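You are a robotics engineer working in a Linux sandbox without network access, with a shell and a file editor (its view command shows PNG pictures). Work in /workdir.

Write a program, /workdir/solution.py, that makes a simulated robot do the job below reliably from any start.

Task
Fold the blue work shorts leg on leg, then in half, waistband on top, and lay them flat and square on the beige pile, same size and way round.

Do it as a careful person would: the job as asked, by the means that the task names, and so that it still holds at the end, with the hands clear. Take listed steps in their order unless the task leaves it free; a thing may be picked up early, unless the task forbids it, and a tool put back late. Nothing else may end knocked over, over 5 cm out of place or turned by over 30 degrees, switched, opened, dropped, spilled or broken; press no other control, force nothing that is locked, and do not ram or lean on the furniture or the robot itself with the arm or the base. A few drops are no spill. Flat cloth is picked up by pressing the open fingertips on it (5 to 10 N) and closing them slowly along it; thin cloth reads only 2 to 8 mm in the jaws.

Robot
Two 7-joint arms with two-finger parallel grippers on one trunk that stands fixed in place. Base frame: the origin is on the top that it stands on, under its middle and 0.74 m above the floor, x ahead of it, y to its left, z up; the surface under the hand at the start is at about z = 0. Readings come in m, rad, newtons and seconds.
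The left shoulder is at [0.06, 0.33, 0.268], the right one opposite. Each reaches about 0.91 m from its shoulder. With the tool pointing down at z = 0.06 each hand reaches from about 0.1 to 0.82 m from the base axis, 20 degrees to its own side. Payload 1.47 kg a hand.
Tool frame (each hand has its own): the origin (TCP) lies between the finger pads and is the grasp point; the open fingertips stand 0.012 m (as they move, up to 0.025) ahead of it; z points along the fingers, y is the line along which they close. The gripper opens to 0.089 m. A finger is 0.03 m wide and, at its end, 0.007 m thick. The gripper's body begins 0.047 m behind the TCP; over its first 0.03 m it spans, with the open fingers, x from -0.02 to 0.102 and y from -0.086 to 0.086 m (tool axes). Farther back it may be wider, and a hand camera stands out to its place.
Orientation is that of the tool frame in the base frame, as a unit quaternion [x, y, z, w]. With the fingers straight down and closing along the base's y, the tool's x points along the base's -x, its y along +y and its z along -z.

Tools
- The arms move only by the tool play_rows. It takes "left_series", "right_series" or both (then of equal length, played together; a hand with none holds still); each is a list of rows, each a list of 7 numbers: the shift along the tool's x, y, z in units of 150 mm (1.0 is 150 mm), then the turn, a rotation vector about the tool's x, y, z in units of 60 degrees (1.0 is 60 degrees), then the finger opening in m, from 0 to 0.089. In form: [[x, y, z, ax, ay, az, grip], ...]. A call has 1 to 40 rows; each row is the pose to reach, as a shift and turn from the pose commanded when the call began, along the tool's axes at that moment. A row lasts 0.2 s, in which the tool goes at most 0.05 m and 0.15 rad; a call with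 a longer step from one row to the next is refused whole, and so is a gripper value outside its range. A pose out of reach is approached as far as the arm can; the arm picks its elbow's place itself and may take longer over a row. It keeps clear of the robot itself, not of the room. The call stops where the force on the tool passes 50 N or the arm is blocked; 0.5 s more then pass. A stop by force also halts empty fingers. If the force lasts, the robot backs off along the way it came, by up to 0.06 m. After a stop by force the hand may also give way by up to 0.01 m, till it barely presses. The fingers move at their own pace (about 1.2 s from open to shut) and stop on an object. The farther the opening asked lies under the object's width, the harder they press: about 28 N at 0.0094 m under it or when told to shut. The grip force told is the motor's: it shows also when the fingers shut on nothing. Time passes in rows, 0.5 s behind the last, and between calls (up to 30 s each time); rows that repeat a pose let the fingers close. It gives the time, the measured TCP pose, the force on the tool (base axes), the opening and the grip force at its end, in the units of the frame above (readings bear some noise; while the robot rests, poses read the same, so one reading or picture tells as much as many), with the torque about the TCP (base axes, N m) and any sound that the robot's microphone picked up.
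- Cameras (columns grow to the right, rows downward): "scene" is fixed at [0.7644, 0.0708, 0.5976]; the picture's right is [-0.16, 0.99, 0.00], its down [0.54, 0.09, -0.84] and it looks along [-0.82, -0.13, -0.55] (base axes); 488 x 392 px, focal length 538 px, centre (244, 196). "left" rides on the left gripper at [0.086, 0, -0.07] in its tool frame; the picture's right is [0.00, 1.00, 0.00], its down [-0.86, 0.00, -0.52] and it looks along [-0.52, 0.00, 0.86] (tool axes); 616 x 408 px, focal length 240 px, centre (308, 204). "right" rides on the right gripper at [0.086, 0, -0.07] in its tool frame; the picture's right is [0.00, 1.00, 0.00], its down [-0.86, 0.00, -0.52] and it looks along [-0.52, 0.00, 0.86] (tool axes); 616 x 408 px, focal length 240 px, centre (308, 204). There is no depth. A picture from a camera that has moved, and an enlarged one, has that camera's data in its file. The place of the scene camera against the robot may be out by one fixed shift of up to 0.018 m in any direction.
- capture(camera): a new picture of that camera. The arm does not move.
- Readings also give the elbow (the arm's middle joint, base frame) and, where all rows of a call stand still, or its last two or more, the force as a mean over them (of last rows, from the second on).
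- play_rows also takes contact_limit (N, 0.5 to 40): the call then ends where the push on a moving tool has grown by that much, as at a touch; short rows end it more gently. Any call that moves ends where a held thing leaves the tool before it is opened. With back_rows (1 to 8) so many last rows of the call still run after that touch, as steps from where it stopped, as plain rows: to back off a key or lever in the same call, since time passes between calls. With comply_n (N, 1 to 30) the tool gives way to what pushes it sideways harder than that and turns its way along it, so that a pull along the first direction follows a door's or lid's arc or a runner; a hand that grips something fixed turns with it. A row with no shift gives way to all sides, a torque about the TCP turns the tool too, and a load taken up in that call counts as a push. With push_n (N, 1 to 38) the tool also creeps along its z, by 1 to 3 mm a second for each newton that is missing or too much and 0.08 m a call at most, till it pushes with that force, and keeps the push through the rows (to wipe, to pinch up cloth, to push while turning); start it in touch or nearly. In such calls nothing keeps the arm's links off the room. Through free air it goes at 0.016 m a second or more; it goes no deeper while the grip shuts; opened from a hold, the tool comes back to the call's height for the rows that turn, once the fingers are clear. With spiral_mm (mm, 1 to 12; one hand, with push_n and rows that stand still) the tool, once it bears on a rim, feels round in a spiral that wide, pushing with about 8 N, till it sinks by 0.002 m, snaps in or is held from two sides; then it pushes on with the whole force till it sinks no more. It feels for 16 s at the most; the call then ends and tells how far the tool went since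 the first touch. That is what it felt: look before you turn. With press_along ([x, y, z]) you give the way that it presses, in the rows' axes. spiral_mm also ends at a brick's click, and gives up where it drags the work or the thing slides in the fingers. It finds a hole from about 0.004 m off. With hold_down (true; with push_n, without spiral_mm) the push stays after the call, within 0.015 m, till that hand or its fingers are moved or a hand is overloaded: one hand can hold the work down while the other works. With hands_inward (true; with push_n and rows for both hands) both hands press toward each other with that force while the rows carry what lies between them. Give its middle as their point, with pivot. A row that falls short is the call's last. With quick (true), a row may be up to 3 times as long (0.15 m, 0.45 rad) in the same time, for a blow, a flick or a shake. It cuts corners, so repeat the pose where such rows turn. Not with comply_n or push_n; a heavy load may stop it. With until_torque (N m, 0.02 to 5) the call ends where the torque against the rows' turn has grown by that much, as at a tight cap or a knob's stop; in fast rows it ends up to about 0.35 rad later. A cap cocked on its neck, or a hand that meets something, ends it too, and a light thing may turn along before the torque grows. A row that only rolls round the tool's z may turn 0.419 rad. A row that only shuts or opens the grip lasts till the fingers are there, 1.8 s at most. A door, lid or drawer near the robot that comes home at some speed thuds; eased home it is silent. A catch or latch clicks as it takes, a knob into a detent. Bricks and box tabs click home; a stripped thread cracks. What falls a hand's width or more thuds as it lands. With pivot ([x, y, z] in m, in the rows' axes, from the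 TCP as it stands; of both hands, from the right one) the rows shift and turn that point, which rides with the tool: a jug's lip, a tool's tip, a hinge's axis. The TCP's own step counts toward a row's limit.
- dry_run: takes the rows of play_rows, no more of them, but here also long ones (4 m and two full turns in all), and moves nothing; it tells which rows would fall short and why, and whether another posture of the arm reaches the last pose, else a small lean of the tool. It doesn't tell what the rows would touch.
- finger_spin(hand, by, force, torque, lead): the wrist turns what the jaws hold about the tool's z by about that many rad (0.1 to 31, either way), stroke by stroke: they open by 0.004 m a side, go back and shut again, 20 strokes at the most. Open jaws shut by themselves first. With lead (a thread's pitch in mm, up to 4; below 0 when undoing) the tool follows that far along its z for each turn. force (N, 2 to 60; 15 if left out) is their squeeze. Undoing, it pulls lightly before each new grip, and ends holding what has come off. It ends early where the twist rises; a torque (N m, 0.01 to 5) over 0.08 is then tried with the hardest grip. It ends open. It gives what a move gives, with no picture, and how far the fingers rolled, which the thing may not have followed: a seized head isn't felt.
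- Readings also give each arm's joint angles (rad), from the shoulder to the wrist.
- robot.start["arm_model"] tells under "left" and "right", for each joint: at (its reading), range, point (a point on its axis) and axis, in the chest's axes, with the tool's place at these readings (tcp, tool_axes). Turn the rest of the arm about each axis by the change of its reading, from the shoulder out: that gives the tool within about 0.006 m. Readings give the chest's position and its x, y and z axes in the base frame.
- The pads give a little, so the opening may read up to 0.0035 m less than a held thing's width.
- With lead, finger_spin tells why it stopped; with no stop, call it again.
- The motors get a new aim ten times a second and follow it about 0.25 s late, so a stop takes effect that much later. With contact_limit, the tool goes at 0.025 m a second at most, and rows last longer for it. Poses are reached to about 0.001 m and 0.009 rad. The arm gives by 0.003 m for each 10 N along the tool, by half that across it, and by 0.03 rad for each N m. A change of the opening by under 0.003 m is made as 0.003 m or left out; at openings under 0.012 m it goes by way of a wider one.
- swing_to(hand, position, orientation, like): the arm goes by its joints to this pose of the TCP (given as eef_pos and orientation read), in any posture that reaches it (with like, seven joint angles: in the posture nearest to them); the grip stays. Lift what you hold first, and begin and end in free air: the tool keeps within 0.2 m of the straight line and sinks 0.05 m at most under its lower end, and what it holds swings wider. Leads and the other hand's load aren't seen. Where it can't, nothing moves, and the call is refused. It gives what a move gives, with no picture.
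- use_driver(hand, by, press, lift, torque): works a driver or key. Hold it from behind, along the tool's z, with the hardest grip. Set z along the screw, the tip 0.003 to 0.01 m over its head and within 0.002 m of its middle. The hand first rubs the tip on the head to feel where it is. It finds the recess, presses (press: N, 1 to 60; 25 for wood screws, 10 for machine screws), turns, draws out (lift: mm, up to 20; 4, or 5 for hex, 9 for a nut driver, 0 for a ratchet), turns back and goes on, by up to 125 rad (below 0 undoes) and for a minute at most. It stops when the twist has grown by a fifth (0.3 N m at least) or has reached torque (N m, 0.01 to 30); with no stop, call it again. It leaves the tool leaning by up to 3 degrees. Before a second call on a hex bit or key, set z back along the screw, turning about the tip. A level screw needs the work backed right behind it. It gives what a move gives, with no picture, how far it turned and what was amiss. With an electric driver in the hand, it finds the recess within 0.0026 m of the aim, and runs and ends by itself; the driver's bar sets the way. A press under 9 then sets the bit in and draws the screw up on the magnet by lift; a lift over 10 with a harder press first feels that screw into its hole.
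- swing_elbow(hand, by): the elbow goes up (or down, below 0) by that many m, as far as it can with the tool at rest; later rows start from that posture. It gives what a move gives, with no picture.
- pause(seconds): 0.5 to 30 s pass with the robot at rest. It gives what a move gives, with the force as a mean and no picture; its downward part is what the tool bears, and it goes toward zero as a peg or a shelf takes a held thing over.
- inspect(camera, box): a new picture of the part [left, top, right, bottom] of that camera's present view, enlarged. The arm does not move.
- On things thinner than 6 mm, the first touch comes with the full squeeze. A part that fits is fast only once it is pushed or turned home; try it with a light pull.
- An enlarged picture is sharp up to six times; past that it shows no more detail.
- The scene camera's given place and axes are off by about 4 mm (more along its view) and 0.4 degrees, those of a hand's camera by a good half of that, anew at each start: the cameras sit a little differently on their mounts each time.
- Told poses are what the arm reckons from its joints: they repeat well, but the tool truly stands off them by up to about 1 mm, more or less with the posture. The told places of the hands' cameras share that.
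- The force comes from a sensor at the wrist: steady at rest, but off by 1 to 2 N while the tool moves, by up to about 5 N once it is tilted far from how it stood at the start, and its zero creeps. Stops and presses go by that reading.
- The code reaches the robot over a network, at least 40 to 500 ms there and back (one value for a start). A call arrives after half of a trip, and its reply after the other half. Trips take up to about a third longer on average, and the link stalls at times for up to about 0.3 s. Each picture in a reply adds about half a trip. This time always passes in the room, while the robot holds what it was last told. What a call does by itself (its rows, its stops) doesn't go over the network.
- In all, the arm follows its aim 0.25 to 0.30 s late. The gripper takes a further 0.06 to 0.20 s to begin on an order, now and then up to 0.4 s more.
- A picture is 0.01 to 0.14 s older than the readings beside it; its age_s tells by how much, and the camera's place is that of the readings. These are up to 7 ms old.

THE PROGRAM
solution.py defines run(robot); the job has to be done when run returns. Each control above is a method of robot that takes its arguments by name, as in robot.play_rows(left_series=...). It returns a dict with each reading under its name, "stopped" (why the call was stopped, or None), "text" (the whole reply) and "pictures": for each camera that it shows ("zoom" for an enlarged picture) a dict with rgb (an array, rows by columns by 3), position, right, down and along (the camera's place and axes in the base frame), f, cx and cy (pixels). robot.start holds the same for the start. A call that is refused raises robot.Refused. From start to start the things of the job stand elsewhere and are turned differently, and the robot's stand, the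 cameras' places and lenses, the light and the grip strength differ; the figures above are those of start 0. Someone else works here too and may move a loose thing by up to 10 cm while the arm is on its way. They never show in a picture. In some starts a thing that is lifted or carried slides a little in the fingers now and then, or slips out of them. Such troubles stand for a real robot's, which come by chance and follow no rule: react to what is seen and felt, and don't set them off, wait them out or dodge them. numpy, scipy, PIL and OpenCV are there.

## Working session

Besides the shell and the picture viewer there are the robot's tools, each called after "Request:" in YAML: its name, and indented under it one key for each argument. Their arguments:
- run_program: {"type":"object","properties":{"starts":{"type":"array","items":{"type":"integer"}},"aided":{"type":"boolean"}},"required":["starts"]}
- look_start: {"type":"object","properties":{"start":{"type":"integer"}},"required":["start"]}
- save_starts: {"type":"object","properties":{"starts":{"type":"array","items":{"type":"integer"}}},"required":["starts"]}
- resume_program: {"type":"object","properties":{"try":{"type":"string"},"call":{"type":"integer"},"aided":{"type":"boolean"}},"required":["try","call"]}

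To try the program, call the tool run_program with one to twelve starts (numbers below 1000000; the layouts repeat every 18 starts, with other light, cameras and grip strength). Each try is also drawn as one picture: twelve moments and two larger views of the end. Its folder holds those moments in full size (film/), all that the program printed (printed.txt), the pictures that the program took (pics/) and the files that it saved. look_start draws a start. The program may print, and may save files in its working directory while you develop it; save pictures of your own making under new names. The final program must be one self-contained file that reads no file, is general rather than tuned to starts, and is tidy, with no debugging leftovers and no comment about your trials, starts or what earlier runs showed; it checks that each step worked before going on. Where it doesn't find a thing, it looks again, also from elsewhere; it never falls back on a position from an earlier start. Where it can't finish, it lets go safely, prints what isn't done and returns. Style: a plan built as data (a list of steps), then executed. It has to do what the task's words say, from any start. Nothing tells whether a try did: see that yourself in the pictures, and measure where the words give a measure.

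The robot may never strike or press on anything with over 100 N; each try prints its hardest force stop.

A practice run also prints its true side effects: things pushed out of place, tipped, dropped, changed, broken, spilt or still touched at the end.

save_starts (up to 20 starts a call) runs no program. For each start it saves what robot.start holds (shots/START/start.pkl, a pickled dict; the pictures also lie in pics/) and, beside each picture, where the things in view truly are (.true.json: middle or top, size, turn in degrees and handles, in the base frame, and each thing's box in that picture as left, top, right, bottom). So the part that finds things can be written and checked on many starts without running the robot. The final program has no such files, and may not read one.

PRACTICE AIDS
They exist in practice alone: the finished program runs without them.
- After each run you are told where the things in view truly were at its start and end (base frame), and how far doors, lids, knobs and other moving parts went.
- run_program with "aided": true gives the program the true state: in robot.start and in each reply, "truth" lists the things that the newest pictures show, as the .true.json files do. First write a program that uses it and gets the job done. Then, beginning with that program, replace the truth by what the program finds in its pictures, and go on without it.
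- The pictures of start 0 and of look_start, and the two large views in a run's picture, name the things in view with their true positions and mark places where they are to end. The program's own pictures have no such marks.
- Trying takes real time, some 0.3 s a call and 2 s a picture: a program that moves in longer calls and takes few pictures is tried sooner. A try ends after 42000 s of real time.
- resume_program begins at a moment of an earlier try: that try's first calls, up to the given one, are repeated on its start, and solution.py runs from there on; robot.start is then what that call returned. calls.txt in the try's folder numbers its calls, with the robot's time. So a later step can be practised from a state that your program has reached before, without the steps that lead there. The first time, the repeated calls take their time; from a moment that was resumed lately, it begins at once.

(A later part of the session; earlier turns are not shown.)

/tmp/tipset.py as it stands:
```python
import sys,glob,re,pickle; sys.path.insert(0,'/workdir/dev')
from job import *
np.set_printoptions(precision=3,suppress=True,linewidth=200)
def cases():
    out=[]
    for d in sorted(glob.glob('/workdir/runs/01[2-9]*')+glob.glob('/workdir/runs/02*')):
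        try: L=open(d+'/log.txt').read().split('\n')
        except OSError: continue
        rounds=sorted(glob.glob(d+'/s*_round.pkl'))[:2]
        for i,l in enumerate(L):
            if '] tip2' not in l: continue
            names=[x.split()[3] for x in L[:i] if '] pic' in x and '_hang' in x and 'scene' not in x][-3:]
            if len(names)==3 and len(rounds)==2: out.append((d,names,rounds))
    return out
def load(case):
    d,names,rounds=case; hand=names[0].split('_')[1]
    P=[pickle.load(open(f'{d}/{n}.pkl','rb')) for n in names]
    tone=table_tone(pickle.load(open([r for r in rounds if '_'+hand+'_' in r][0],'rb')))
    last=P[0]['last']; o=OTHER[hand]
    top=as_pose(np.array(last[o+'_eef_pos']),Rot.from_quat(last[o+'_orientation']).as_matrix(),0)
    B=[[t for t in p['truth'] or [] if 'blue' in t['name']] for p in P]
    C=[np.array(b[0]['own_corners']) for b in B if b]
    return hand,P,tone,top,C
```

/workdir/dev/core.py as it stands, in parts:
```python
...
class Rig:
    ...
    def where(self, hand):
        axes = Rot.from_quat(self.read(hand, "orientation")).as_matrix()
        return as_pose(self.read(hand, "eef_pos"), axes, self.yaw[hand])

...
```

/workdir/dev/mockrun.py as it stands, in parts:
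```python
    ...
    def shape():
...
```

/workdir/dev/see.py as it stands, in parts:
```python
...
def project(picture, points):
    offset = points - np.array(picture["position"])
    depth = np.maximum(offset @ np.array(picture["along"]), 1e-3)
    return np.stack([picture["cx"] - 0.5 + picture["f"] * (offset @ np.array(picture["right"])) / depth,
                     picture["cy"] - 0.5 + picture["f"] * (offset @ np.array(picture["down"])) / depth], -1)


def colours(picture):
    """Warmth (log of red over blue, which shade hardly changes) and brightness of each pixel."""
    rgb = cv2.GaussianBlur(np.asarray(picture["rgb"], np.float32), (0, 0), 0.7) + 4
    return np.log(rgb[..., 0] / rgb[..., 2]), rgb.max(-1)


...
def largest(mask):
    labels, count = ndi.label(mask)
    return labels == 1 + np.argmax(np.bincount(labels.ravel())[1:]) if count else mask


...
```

View /tmp/m.png

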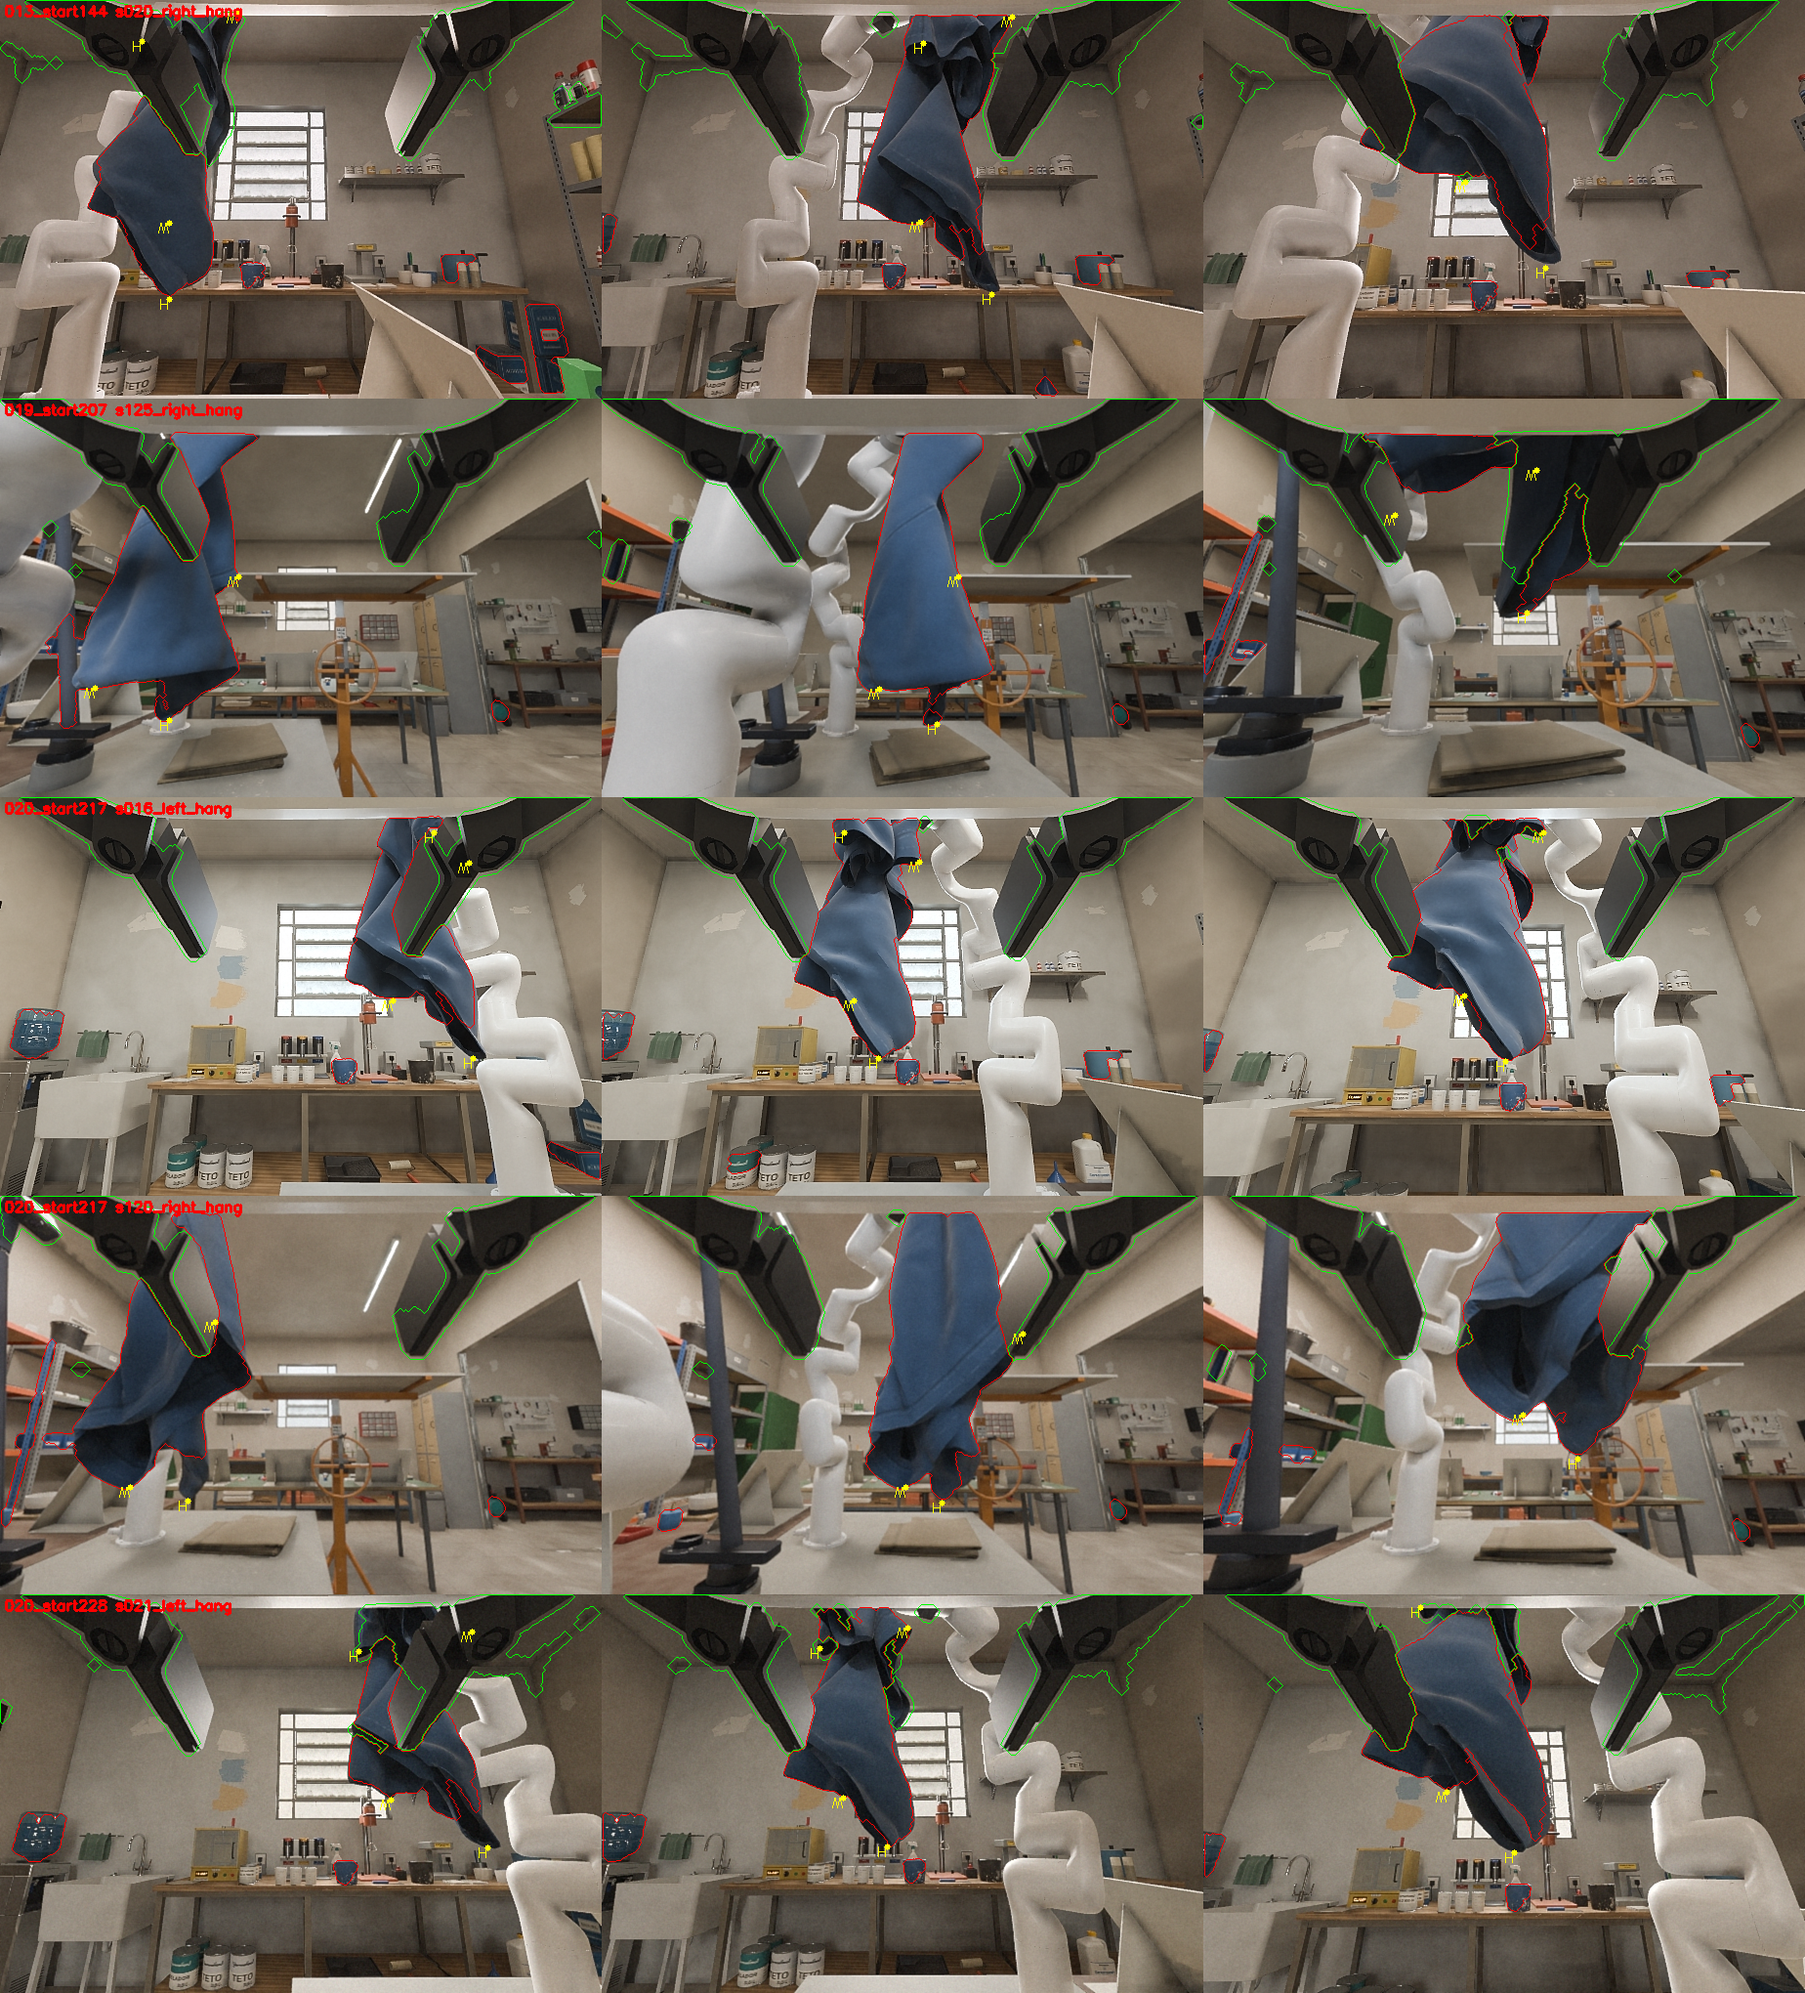

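```bash
cd /tmp; cat > /tmp/tipeval.py <<'E'
from tipset import *
from multiprocessing import Pool
import os
def sil(picture,tone,a,b,dark,unk):
    warmth, light = colours(picture)
    need = np.interp(light / tone[1], [0.1, dark], [a, b])
    blue = ndi.binary_opening(ndi.binary_closing(warmth < tone[0] - need, iterations=1), iterations=2)
    blue = ndi.binary_propagation(ndi.binary_opening(blue & (warmth < tone[0] - 0.42), iterations=4), mask=blue)
    blue = ndi.binary_dilation(ndi.binary_fill_holes(ndi.binary_closing(blue, iterations=3)), iterations=2)
    hidden = light < 0.35 * tone[1]
    hidden[:int(picture["cy"] + 0.08 * picture["f"])] &= (light < unk * tone[1])[:int(picture["cy"] + 0.08 * picture["f"])]
    hidden = ndi.binary_dilation(ndi.binary_opening(hidden & ~blue, iterations=2), iterations=5)
    return np.where(blue, 1, np.where(hidden, 0, -1))
V=eval(os.environ["V"])
def one(c):
    hand,P,tone,top,C=load(c)
    if not C: return None
    H=C[-1][C[-1][:,2].argmin()]
    axis = top[:2] + 0.02 * top[3:5]
    voxels = np.stack(np.meshgrid(*(np.arange(c - 0.15, c + 0.15, 0.005) for c in axis), np.arange(top[2]-0.735, top[2] - 0.3, 0.005), indexing="ij"), -1).astype(np.float32)
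    PX=[np.rint(project(picture, voxels)).astype(int) + 1 for picture in P]; out=[]
    for v in V:
        seen, empty = np.zeros(voxels.shape[:3], int), np.zeros(voxels.shape[:3], bool)
        for picture,pixels in zip(P,PX):
            state = np.pad(sil(picture, tone,*v), 1)
            state = state[np.clip(pixels[..., 1], 0, len(state) - 1), np.clip(pixels[..., 0], 0, state.shape[1] - 1)]
            seen[state > 0] += 1; empty[state < 0] = True
        solid = largest((seen >= 2) & ~empty)
        bottom = np.flatnonzero(solid.any((0, 1)))[0]
        labels = ndi.label(solid[..., bottom:bottom + 6])[0]
        tip = labels == np.bincount(labels[..., 0][labels[..., 0] > 0]).argmax()
        tip=np.r_[voxels[..., bottom:bottom + 6, :][tip].mean(0)[:2], voxels[0, 0, bottom, 2]]
        out.append((tip-H)*[1,SIDE[hand],1])
    return f"{c[0][14:]}/{c[1][2][:4]}",out
with Pool(2) as p: R=list(filter(None,p.map(one,[c for c in cases() if not(c[0].endswith('223') and int(c[1][0][1:4])>70)])))
E=np.array([r[1] for r in R]); S=np.linalg.norm(E*[1,.5,1.5],axis=-1)
for k,v in enumerate(V): print(v,'score',np.percentile(S[:,k],[50,75,90,97]),'n>.04',(S[:,k]>0.04).sum(),'z',np.percentile(E[:,k,2],[3,10,50,90,97]),'x',np.percentile(E[:,k,0],[5,50,95]),'y',np.percentile(E[:,k,1],[5,50,95]))
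k=int(os.environ.get("K",-1))
for i in np.argsort(S[:,k])[-14:]: print(R[i][0],E[i,0],E[i,k])
E
V="[(.25,.25,.4,0),(.1,.25,.4,0),(.05,.25,.5,0),(.1,.2,.4,0),(.05,.18,.5,0),(.0,.18,.5,0),(.25,.25,.4,.2),(.1,.2,.4,.2)]" python3 tipeval.py
```

```text
(0.25, 0.25, 0.4, 0) score [0.021 0.036 0.052 0.077] n>.04 22 z [-0.011 -0.001  0.007  0.022  0.037] x [-0.031 -0.009  0.023] y [-0.052 -0.005  0.064]
(0.1, 0.25, 0.4, 0) score [0.02  0.031 0.048 0.059] n>.04 17 z [-0.012 -0.002  0.005  0.015  0.03 ] x [-0.029 -0.008  0.023] y [-0.043 -0.007  0.062]
(0.05, 0.25, 0.5, 0) score [0.019 0.03  0.048 0.064] n>.04 14 z [-0.012 -0.002  0.004  0.013  0.028] x [-0.03  -0.008  0.022] y [-0.04  -0.007  0.061]
(0.1, 0.2, 0.4, 0) score [0.019 0.03  0.048 0.064] n>.04 14 z [-0.012 -0.003  0.004  0.013  0.028] x [-0.03  -0.007  0.022] y [-0.042 -0.007  0.062]
(0.05, 0.18, 0.5, 0) score [0.019 0.028 0.048 0.064] n>.04 14 z [-0.012 -0.003  0.004  0.013  0.028] x [-0.03  -0.008  0.021] y [-0.04  -0.007  0.062]
(0.0, 0.18, 0.5, 0) score [0.019 0.028 0.048 0.081] n>.04 14 z [-0.012 -0.003  0.003  0.013  0.028] x [-0.029 -0.008  0.021] y [-0.04  -0.007  0.064]
(0.25, 0.25, 0.4, 0.2) score [0.02  0.032 0.049 0.078] n>.04 16 z [-0.011 -0.001  0.005  0.016  0.029] x [-0.031 -0.009  0.021] y [-0.04  -0.006  0.064]
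(0.1, 0.2, 0.4, 0.2) score [0.019 0.03  0.048 0.064] n>.04 14 z [-0.012 -0.003  0.004  0.013  0.028] x [-0.029 -0.007  0.021] y [-0.039 -0.007  0.064]
020_start230/s029 [-0.03   0.054  0.004] [-0.03   0.054  0.004]
013_start160/s026 [-0.018  0.063  0.018] [-0.014  0.067  0.018]
012_start140/s026 [ 0.024 -0.052  0.022] [ 0.024 -0.052  0.022]
012_start129/s030 [ 0.019  0.085 -0.01 ] [ 0.019  0.084 -0.01 ]
018_start204/s108 [-0.019 -0.094 -0.001] [-0.018 -0.095 -0.001]
019_start191/s145 [ 0.026 -0.074 -0.011] [ 0.026 -0.073 -0.016]
012_start126/s047 [-0.026  0.076  0.016] [-0.025  0.075  0.016]
018_start206/s045 [ 0.023 -0.03   0.035] [ 0.02  -0.039  0.03 ]
018_start209/s104 [0.055 0.094 0.004] [ 0.047  0.064 -0.001]
018_start204/s131 [-0.019  0.06   0.031] [-0.019  0.06   0.031]
019_start187/s126 [-0.063 -0.014  0.007] [-0.064 -0.02   0.007]
019_start207/s125 [-0.021  0.103  0.057] [-0.024  0.134  0.032]
012_start126/s037 [ 0.002 -0.052 -0.054] [-0.027 -0.09  -0.069]
020_start228/s092 [-0.012  0.002  0.012] [-0.021  0.064  0.127]
```

```bash
cd /workdir; wc -l dev/*.py; cat dev/core.py
```

```text
  152 dev/base.py
  294 dev/core.py
   35 dev/dbg.py
   53 dev/exp.py
  599 dev/job.py
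   69 dev/kin.py
   30 dev/live.py
   57 dev/mockrun.py
   18 dev/mont.py
   19 dev/near.py
  111 dev/prim.py
  202 dev/see.py
   55 dev/t2.py
   27 dev/tops.py
   38 dev/trials.py
    1 dev/variants.py
   27 dev/zoom.py
 1787 total
import math
from contextlib import suppress

import cv2
import numpy as np
from scipy import ndimage as ndi
from scipy.optimize import least_squares
from scipy.spatial.transform import Rotation as Rot

HANDS = ("left", "right")
OTHER = {"left": "right", "right": "left"}
SIDE = {"left": 1.0, "right": -1.0}
OPEN = 0.089
DOWN = np.diag([-1.0, 1.0, -1.0])
MAST = np.array([-0.02, 0.0])
HEADROOM = 0.6


class Trouble(Exception):
    """A step did not work out."""


def unit(v):
    v = np.asarray(v, float)
    return v / max(np.linalg.norm(v), 1e-9)


def wrap(angle):
    return (angle + math.pi) % (2 * math.pi) - math.pi


def heading(v):
    return math.atan2(v[1], v[0])


def toward(angle):
    return np.array([math.cos(angle), math.sin(angle)])


def left_of(v):
    return np.array([-v[1], v[0]])


def matrix(pose):
    """Tool axes of a pose [x, y, z, lean_x, lean_y, yaw].

    The fingers point down, leant by |lean| toward (lean_x, lean_y); yaw is the heading of the camera's side."""
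    swing = Rot.from_rotvec([pose[4], -pose[3], 0.0])
    return (swing * Rot.from_rotvec([0.0, 0.0, pose[5] + math.pi])).as_matrix() @ DOWN


def as_pose(position, axes, near_yaw):
    z = axes[:, 2]
    lean = unit(z[:2]) * math.acos(np.clip(-z[2], -1, 1))
    x = Rot.from_rotvec([-lean[1], lean[0], 0.0]).apply(axes[:, 0])
    return np.r_[position, lean, near_yaw + wrap(heading(x) - near_yaw)]


class Arm:
    """One arm's kinematics, from the model that the robot gives at the start."""

    def __init__(self, start, hand):
        model, chest = start["arm_model"][hand], np.array(start["chest position"])
        self.at, self.range = np.array(model["at"]), np.array(model["range"])
        self.points = np.array(model["point"]) + chest
        self.axes = np.array([unit(a) for a in model["axis"]])
        self.tcp = np.array(model["tcp"]) + chest
        self.tool = Rot.from_matrix(np.array(model["tool_axes"]).T).as_matrix()
        self.shoulder = self.points[0]
        self.overhang = None

    def forward(self, q):
        turns = Rot.from_rotvec(self.axes * (q - self.at)[:, None]).as_matrix()
        R, t, points, axes = np.eye(3), np.zeros(3), [], []
        for turn, point, axis in zip(turns, self.points, self.axes):
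            points.append(R @ point + t)
            axes.append(R @ axis)
            t = R @ (point - turn @ point) + t
            R = R @ turn
        return R @ self.tcp + t, R @ self.tool, np.array(points), np.array(axes)

    def swivel(self, q):
        """Angle of the elbow round the line from shoulder to wrist: 0 on top, positive to the arm's left."""
        points = self.forward(q)[2]
        line = unit(points[4] - points[0])
        left = unit(np.r_[left_of(line), 0.0])
        elbow = points[3] - points[0]
        return math.atan2(elbow @ left, elbow @ np.cross(line, left))

    def solve(self, q, pose, swivel=None, rounds=40):
        """Joint angles for a pose, going from q by the least joint motion; also what is left of the error."""
        axes_wanted = matrix(pose)
        for _ in range(rounds):
            tcp, tool, points, axes = self.forward(q)
            error = np.r_[pose[:3] - tcp, 0.3 * Rot.from_matrix(axes_wanted @ tool.T).as_rotvec()]
            J = np.r_[np.cross(axes, tcp - points).T, 0.3 * axes.T]
            if swivel is not None:
                now = self.swivel(q)
                J = np.r_[J, [[0.1 * (self.swivel(q + 1e-3 * e) - now) / 1e-3 for e in np.eye(7)]]]
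                error = np.r_[error, 0.1 * (swivel - now)]
            if np.linalg.norm(error) < 5e-4:
                break
            step = J.T @ np.linalg.solve(J @ J.T + 1e-4 * np.eye(len(J)), error)
            q = np.clip(q + step * min(1.0, 0.3 / abs(step).max()), *self.range.T)
        return q, np.linalg.norm(error)

    def links(self, q):
        """Points along the arm from the shoulder to the TCP, and in the housings beside the elbow and the wrist."""
        tcp, _, p, axes = self.forward(q)
        crook = p[4] + 0.26 * axes[4] * np.sign(axes[4] @ (p[3] - p[4]))
        chain = np.array([p[0], p[2], p[3], crook, p[4], p[6], tcp])
        housings = np.array([p[k] + out * axes[k] for k in (3, 5) for out in (-0.04, 0.04)])
        return np.concatenate([np.linspace(a, b, 7) for a, b in zip(chain, chain[1:])]), housings

    def bearing(self, point):
        return heading(np.asarray(point)[:2] - self.shoulder[:2])

    def room(self, points):
        """How far points are from the space over the table's end in which furniture may hang."""
        if self.overhang is None:
            return np.full(len(points), np.inf)
        normal, limit = self.overhang
        return np.hypot(np.maximum(limit - points[:, :2] @ normal, 0), np.maximum(HEADROOM - points[:, 2], 0))

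    def pose(self, point, yaw=None, level=False):
        """Fingers down at a point, leant toward or away from the shoulder only as far as reach and headroom need.
        With level, they lean about the line along which they close, so that both tips meet the table."""
        bearing = self.bearing(point)
        yaw = bearing if yaw is None else bearing + wrap(yaw - bearing)
        slant = wrap(2 * (yaw - bearing)) / 2
        leans, up = np.radians(np.arange(-40, 110, 0.5))[:, None], np.array([0.0, 0.0, 1.0])
        out, way = (np.r_[toward(bearing + turn), 0.0] for turn in (0.0, slant if level and abs(slant) < 1.0 else 0.0))
        back = point + 0.247 * (up * np.cos(leans) - way * np.sin(leans))
        wrist = np.linalg.norm(back - 0.076 * (out * np.cos(leans) + up * np.sin(leans)) - self.shoulder, axis=1)
        miss = np.maximum(np.maximum(0.185 - wrist, wrist - 0.61), 0) + 0.03 * np.maximum(0.105 - self.room(back), 0)
        return np.r_[point, leans[np.argmin(1000 * miss + abs(leans[:, 0])), 0] * way[:2], yaw]


class Rig:
    """Both arms: paths as lists of poses, grips and pictures."""

    def __init__(self, robot):
        self.robot, self.reading = robot, robot.start
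        self.arm = {h: Arm(robot.start, h) for h in HANDS}
        self.grip = {h: OPEN for h in HANDS}
        self.tucked = set()
        self.yaw = {h: self.arm[h].bearing(self.read(h, "eef_pos")) for h in HANDS}

    def read(self, hand, key):
        return np.array(self.reading[f"{hand}_{key}"], float)

    def where(self, hand):
        axes = Rot.from_quat(self.read(hand, "orientation")).as_matrix()
        return as_pose(self.read(hand, "eef_pos"), axes, self.yaw[hand])

    def shifted(self, hand, shift):
        here = self.where(hand)
        return self.arm[hand].pose(here[:3] + shift, here[5])

    def take(self, reading):
        self.reading = reading
        if reading["stopped"]:
            raise Trouble(reading["stopped"])

    def picture(self, camera):
        return self.robot.capture(camera=camera)["pictures"][camera]

    def play(self, poses, grips=None, **options):
        """Plays one pose a row for each hand named, with the given openings or else with the grips as they are."""
        while True:
            count = min(39, *map(len, poses.values()))
            for hand in poses if grips is None else ():
                count = self.set_elbow(hand, poses[hand][:count])
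            series = {}
            for hand, path in poses.items():
                base, widths = self.where(hand), grips[hand] if grips else [self.grip[hand]] * count
                axes = matrix(base)
                series[hand + "_series"] = [
                    [*axes.T @ (p[:3] - base[:3]) / 0.15, *Rot.from_matrix(axes.T @ matrix(p)).as_rotvec() / math.radians(60), width]
                    for p, width in zip(path, widths)]
                self.yaw[hand], self.grip[hand] = path[count - 1][5], widths[-1]
            self.take(self.robot.play_rows(**{name: np.array(rows).tolist() for name, rows in series.items()}, **options))
            if grips is None and any(np.linalg.norm((self.where(h) - p[count - 1])[:3]) > 0.045 for h, p in poses.items()):
                raise Trouble("a hand fell short of its place")
            if count == len(path):
                return
            poses = {h: [(self.where(h) + rest[count]) / 2, *rest[count:]] for h, rest in poses.items()}

    def strain(self, hand, q, path):
        """For each pose of a path followed from q: by how much the arm misses the pose, or comes too near the mast,
        what overhangs the table's end, or a posture in which its elbow may flip over."""
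        arm, strains = self.arm[hand], []
        for before, pose in zip([path[0], *path], path):
            q, error = arm.solve(arm.solve(q, (before + pose) / 2, rounds=4)[0], pose, rounds=6)
            (links, housings), swivel = arm.links(q), arm.swivel(q)
            faults = [error - 0.003, 0.095 - np.linalg.norm(links[:, :2] - MAST, axis=1).min(), 0.05 * (abs(swivel) - 1.3),
                      0.02 * (abs(q[2]) - (2.2 if hand in self.tucked else 1.5))]
            if hand in self.tucked:
                room = arm.room(np.r_[links, housings]).min()
                faults += [3 * (0.08 - room), 0.1 * (SIDE[hand] * swivel + 0.3), 0.15 * (q[1] + 0.45)]
            strains.append(np.maximum(faults, 0).sum())
        return np.array(strains)

    def set_elbow(self, hand, path):
        """Raises or lowers the elbow if the path needs it; gives the number of rows for which that will do."""
        arm, q, here = self.arm[hand], self.read(hand, "joint angles"), self.where(hand)
        strains, postures = [self.strain(hand, q, [here, *path])], [q]
        if strains[0].max() < 0.008:
            return len(path)
        for swivel in np.sign(arm.swivel(q)) * np.array([0.5, 0.3, 0.7, 0.15, 0.03, 0.9, 1.1]):
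            postures.append(arm.solve(q, here, swivel)[0])
            strains.append(self.strain(hand, postures[-1], [here, *path]))
        strains = np.array(strains)
        least = np.minimum(np.minimum.accumulate(strains, axis=1), strains[:, 0].min())
        excess = np.c_[strains - least, np.ones(len(strains))] > 0.02
        rows = excess.argmax(1) - 1
        best = np.argmax(rows - strains.sum(1) + 0.05 * (np.arange(len(rows)) == 0))
        rise = arm.forward(postures[best])[2][3, 2] - arm.forward(q)[2][3, 2]
        if abs(rise) > 0.004:
            self.take(self.robot.swing_elbow(hand=hand, by=float(rise)))
        return max(rows[best], min(2, len(path)))

    def move(self, ways, speed=0.2, ease=False, **options):
        """Goes through the given poses (as many for each hand) at up to speed m/s."""
        knots = {h: np.array([self.where(h), *way]) for h, way in ways.items()}
        steps = [np.diff(k, axis=0) for k in knots.values()]
        length = np.max([np.maximum(np.linalg.norm(s[:, :3], axis=1), np.linalg.norm(s[:, 3:], axis=1) / 3.1)
                         for s in steps], axis=0)
        rows = np.maximum(length / (0.2 * speed), 1e-3)
        marks = np.r_[0, np.cumsum(rows if ease else np.ceil(rows))]
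        if ease:
            count = math.ceil(marks[-1]) + 2
            pace = np.minimum(np.minimum(np.arange(1, count + 1), np.arange(count, 0, -1)), 3.0)
            ticks = np.cumsum(pace) / pace.sum() * marks[-1]
        else:
            ticks = np.arange(1, marks[-1] + 1)
        if speed > 0.22:
            options["quick"] = True
        self.play({h: np.array([np.interp(ticks, marks, column) for column in k.T]).T for h, k in knots.items()}, **options)

    def set_grips(self, widths):
        self.play({h: [self.where(h)] for h in widths}, {h: [w] for h, w in widths.items()})

    def swing(self, hand, pose, like=None):
        """Goes to a pose by the joints, into the posture given or else with the elbow up or tucked."""
        arm = self.arm[hand]
        if like is None:
            upright, swivel = arm.pose(pose[:3]), -0.7 * SIDE[hand] * (hand in self.tucked)
            like = arm.solve(np.array([-SIDE[hand] * arm.bearing(pose), -0.2, 0.0, 2.1, 0.0, 1.2, 0.0]), upright, 0.0)[0]
            for share in (0.33, 0.67, 1.0):
                like = arm.solve(like, upright + share * (pose - upright), share * swivel)[0]
        reading = self.robot.swing_to(hand=hand, position=pose[:3].tolist(), like=like.tolist(),
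                                      orientation=Rot.from_matrix(matrix(pose)).as_quat().tolist())
        self.yaw[hand] = pose[5]
        self.take(reading)

    def make_room(self, hand, point):
        """Takes the other hand aside if it is near a point that this one has to reach."""
        other = OTHER[hand]
        pose = self.where(other)
        if SIDE[other] * (pose[1] - point[1]) < 0.24:
            y = np.clip(point[1] + 0.3 * SIDE[other], -0.55, 0.55)
            self.swing_both({other: self.arm[other].pose([0.42, y, 0.2])})

    def tuck(self, hand):
        """Keeps the elbow inward from now on. An elbow that has to pass over the top for that does it with the arm
        pointing inward, where it stands out least."""
        arm, here = self.arm[hand], self.where(hand)
        if hand not in self.tucked and self.read(hand, "joint angles")[1] > -0.2:
            pose = arm.pose([*arm.shoulder[:2] + 0.52 * toward(-1.1 * SIDE[hand]), 0.3], here[5] - 0.5 * SIDE[hand])
            self.make_room(hand, pose)
            self.move({hand: [pose]}, 0.4)
            q = self.read(hand, "joint angles")
            with suppress(self.robot.Refused):
                self.swing(hand, pose, arm.solve(np.r_[-1.3, -0.45, 2.0, q[3:]], pose, -0.45 * SIDE[hand])[0])
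        self.tucked.add(hand)

    def duck(self):
        """Lowers the elbow of an arm that was blocked, which takes it off what it met."""
        for hand in HANDS:
            if f"({hand} hand): the arm was blocked" in (self.reading.get("stopped") or ""):
                with suppress(self.robot.Refused):
                    self.reading = self.robot.swing_elbow(hand=hand, by=-0.05)

    def swing_both(self, goals):
        """Swings the hands to their poses one after the other, and goes straight where no such way is found."""
        waiting = {h: p for h, p in goals.items() if np.linalg.norm(p - self.where(h)) > 0.03}
        for hand in 2 * list(waiting):
            if hand in waiting:
                with suppress(self.robot.Refused):
                    self.swing(hand, waiting[hand])
                    del waiting[hand]
        if waiting:
            self.move({h: [p] for h, p in waiting.items()}, 0.3)
```

```bash
cd /workdir; cat dev/see.py
```

```text
from core import *

CELL = 0.0025
GRID = np.stack(np.meshgrid(np.arange(-0.2, 0.9, CELL), np.arange(-0.9, 0.9, CELL), indexing="ij"), -1)
PILE_TOP = 0.032
SEAM = np.array([(0, 0.187), (0.04, 0.187), (0.10, 0.217), (0.16, 0.244), (0.22, 0.263), (0.28, 0.275), (0.465, 0.295)])
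LENGTH, CROTCH, FOLD = 0.47, 0.29, 0.267
HIPS = np.r_[SEAM[4::-1], SEAM[:5] * [1, -1]]
STRIP = np.r_[SEAM[5::-1], [(0, 0), (CROTCH - 0.03, 0)]]
FOLDED = np.array([(0, 0), (FOLD, 0), (FOLD, 0.275), (0.075, 0.29), (0.075, 0.205), (0.04, 0.187), (0, 0.187), (0, 0)])
POSTS = [((0.06, 0.33), 0.07), ((0.06, -0.33), 0.07), (MAST, 0.05)]


def project(picture, points):
    offset = points - np.array(picture["position"])
    depth = np.maximum(offset @ np.array(picture["along"]), 1e-3)
    return np.stack([picture["cx"] - 0.5 + picture["f"] * (offset @ np.array(picture["right"])) / depth,
                     picture["cy"] - 0.5 + picture["f"] * (offset @ np.array(picture["down"])) / depth], -1)


def colours(picture):
    """Warmth (log of red over blue, which shade hardly changes) and brightness of each pixel."""
    rgb = cv2.GaussianBlur(np.asarray(picture["rgb"], np.float32), (0, 0), 0.7) + 4
    return np.log(rgb[..., 0] / rgb[..., 2]), rgb.max(-1)


def from_above(picture, image, height):
    """An image resampled on GRID in the level plane at that height; NaN where it is not in view."""
    pixels = project(picture, np.dstack([GRID, np.full(GRID.shape[:2], height)])).astype(np.float32)
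    return cv2.remap(image.astype(np.float32), pixels, None, cv2.INTER_LINEAR, borderValue=math.nan)


def table_tone(picture):
    """Warmth and brightness of the bare table: the commonest bright tone just in front of the robot."""
    near = (abs(GRID[..., 0] - 0.33) < 0.2) & (abs(GRID[..., 1]) < 0.42)
    warmth, light = (from_above(picture, image, 0.0)[near] for image in colours(picture))
    bright = light > 0.7 * np.nanpercentile(light, 90)
    counts, edges = np.histogram(warmth[bright], np.arange(-0.35, 0.35, 0.005))
    tone = edges[np.argmax(ndi.gaussian_filter1d(counts.astype(float), 2))] + 0.0025
    return tone, np.median(light[bright & (abs(warmth - tone) < 0.03)])


def blueness(picture, tone):
    """1 on blue cloth and 0 elsewhere."""
    warmth, light = colours(picture)
    core = ndi.binary_opening((warmth < tone[0] - 0.42) & (light > 0.1 * tone[1]), np.ones((2, 2)))
    return ndi.binary_dilation(core, iterations=2) & (warmth < tone[0] - 0.25)


def area(mask):
    return mask.sum() * CELL ** 2


def largest(mask):
    labels, count = ndi.label(mask)
    return labels == 1 + np.argmax(np.bincount(labels.ravel())[1:]) if count else mask


def silhouette(picture, tone):
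    """For each pixel: 1 on the hanging cloth, -1 beside it, and 0 where the camera's own fingers may hide it."""
    warmth, light = colours(picture)
    blue = ndi.binary_opening(ndi.binary_closing(warmth < tone[0] - 0.25, iterations=1), iterations=2)
    blue = ndi.binary_propagation(ndi.binary_opening(blue & (warmth < tone[0] - 0.42), iterations=4), mask=blue)
    blue = ndi.binary_dilation(ndi.binary_fill_holes(ndi.binary_closing(blue, iterations=3)), iterations=2)
    hidden = light < 0.35 * tone[1]
    hidden[:int(picture["cy"] + 0.08 * picture["f"])] = False
    hidden = ndi.binary_dilation(ndi.binary_opening(hidden & ~blue, iterations=2), iterations=5)
    return np.where(blue, 1, np.where(hidden, 0, -1))


class Box:
    """A rectangle on the table plane: its middle, its first axis and its size along and across that axis."""

    def __init__(self, middle, axis, size):
        self.middle, self.axis, self.size = np.array(middle), np.array(axis), np.array(size)

    def local(self, points):
        return (np.asarray(points)[..., :2] - self.middle) @ np.array([self.axis, left_of(self.axis)]).T

    def inside(self, points):
        """How far points are inside the rectangle (negative outside)."""
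        return (self.size / 2 - abs(self.local(points))).min(-1)


def warm_mask(picture, tone):
    warmth, light = (from_above(picture, image, PILE_TOP - 0.006) for image in colours(picture))
    return ndi.binary_opening((warmth > tone[0] + 0.17) & (light > 0.25 * tone[1]), iterations=3)


def find_table(pictures, tones):
    """The rectangle along whose sides the table's tone ends most sharply. The pile's rim is left out of that:
    it is the largest warm patch that lies wholly near the robot."""
    step, reach = 0.0075, 1.05
    bins = np.arange(-reach, reach, step)
    views = []
    for hand, picture in pictures.items():
        warmth, light = (ndi.gaussian_filter(from_above(picture, image, 0.0), 1.5) for image in colours(picture))
        warmth, light = warmth - tones[hand][0], np.log(light / tones[hand][1])
        warm = warm_mask(picture, tones[hand])
        far = warm & (np.linalg.norm(GRID - (0.35, 0.0), axis=-1) > 0.7)
        pile = ndi.binary_dilation(largest(warm & ~ndi.binary_propagation(far, mask=warm)), iterations=8)
        views.append((np.where(pile, math.nan, warmth / 0.04 - light / 0.2),
                      (pile | (abs(warmth) < 0.1) & (light > -0.6)) & (SIDE[hand] * GRID[..., 1] > 0)))
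    best = (-np.inf, None)
    for angle in np.radians(np.arange(-45, 45, 1.0)):
        axes = np.array([toward(angle), left_of(toward(angle))])
        cells = ((np.stack(np.meshgrid(bins, bins, indexing="ij"), -1) @ axes - GRID[0, 0]) / CELL).astype(np.float32)
        edges = np.zeros((2, 2, len(bins), len(bins)))
        for floorness, tablelike in views:
            f, ok = (cv2.remap(m.astype(np.float32), cells[..., 1], cells[..., 0], cv2.INTER_NEAREST) for m in (floorness, tablelike))
            for k in (0, 1):
                for end, out in enumerate((-1, 1)):
                    rise = np.nan_to_num(np.roll(f, -out, k) - np.roll(f, out, k))
                    edge = np.clip(rise - 0.3, 0, 1) * np.roll(ok, out, k) * np.roll(ok, 4 * out, k) * np.roll(ok, 8 * out, k)
                    edges[k, end] += edge.T if k else edge
        seed = np.searchsorted(bins, axes @ [0.25, 0.0])
        spans = [[c - 25, c + 25] for c in seed]
        scores = np.zeros((2, 2))
        for k in (0, 1, 0, 1):
            lines = edges[k][..., slice(*spans[1 - k])].sum(-1)
            spans[k] = [np.argmax(lines[0, :seed[k] - 20]), seed[k] + 20 + np.argmax(lines[1, seed[k] + 20:])]
            scores[k] = lines[[0, 1], spans[k]]
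        if scores.sum() > best[0]:
            ends = bins[np.array(spans)]
            best = (scores.sum(), Box(ends.mean(1) @ axes, axes[0], ends[:, 1] - ends[:, 0]))
    return best[1]


def cloth_mask(picture, tone, table, height):
    mask = (from_above(picture, blueness(picture, tone), height) > 0.5) & (table.inside(GRID) > 0.004)
    return ndi.binary_fill_holes(largest(mask))


def pile_mask(picture, tone, table):
    return ndi.binary_fill_holes(largest(warm_mask(picture, tone) & (table.inside(GRID) > 0.01)))


def depth_map(mask):
    """How far each cell of GRID is inside a mask (negative outside)."""
    return CELL * np.where(mask, ndi.distance_transform_edt(mask) - 0.5, 0.5 - ndi.distance_transform_edt(~mask))


def lookup(image, points):
    return ndi.map_coordinates(image, np.moveaxis((points - GRID[0, 0]) / CELL, -1, 0), order=1, mode="nearest")


def trace(corners, step=0.015):
    """Evenly spaced points along a polyline."""
    corners = np.asarray(corners, float)
    marks = np.r_[0, np.cumsum(np.linalg.norm(np.diff(corners, axis=0), axis=1))]
    ticks = np.linspace(0, marks[-1], round(marks[-1] / step) + 1)
    return np.array([np.interp(ticks, marks, column) for column in corners.T]).T


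def fill(polygon, step=0.025):
    """Evenly spaced points inside a polygon."""
    low, high = polygon.min(0), polygon.max(0)
    points = np.stack(np.meshgrid(*(np.arange(a + step / 2, b, step) for a, b in zip(low, high))), -1).reshape(-1, 2)
    return points[[cv2.pointPolygonTest(polygon.astype(np.float32), tuple(map(float, p)), False) >= 0 for p in points]]


class Frame:
    """Where a pair of shorts lies: the middle of the waist edge, the way to the hems, and to which side of that
    way (+1: left) the second coordinate counts."""

    def __init__(self, origin, angle, side=1.0):
        self.origin, self.angle, self.side = np.asarray(origin, float), angle, side
        self.axis = toward(angle)
        self.across = side * left_of(self.axis)

    def at(self, local):
        return self.origin + np.asarray(local) @ np.array([self.axis, self.across])

    def local(self, points):
        return (np.asarray(points)[..., :2] - self.origin) @ np.array([self.axis, self.across]).T


def fit_outline(mask, outline, sides=(1.0,), near=None):
    """The Frame in which an outline best follows the rim of a mask, and the mean distance between the two."""
    if mask.sum() < 100:
        return None, np.inf
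    depth, line, body = depth_map(mask), trace(outline), fill(outline, 0.06)

    def misfits(frame):
        return np.r_[lookup(depth, frame.at(line)), np.minimum(lookup(depth, frame.at(body)), 0)]

    origins = GRID[(depth > 0) & (depth < CELL)][::3, None]
    angles = np.radians(np.arange(0, 360, 6))
    if near:
        origins = origins[np.argsort(np.linalg.norm(origins[:, 0] - near.origin, axis=1))[:30]]
        angles = near.angle + np.radians(np.arange(-18, 19, 6))
    guesses = []
    for side in sides:
        for angle in angles:
            turned = Frame(np.zeros(2), angle, side)
            costs = (np.minimum(abs(lookup(depth, origins + turned.at(line[::2]))), 0.03).mean(1)
                     + np.clip(-lookup(depth, origins + turned.at(body)), 0, 0.03).mean(1))
            guesses.append((costs.min(), np.r_[origins[costs.argmin(), 0], angle], side))
    _, guess, side = min(guesses, key=lambda g: g[0])
    x = least_squares(lambda x: misfits(Frame(x[:2], x[2], side)), guess, loss="soft_l1", f_scale=0.004, x_scale=[1, 1, 5]).x
    frame = Frame(x[:2], wrap(x[2]), side)
    return frame, abs(misfits(frame)).sum() / len(line)
```

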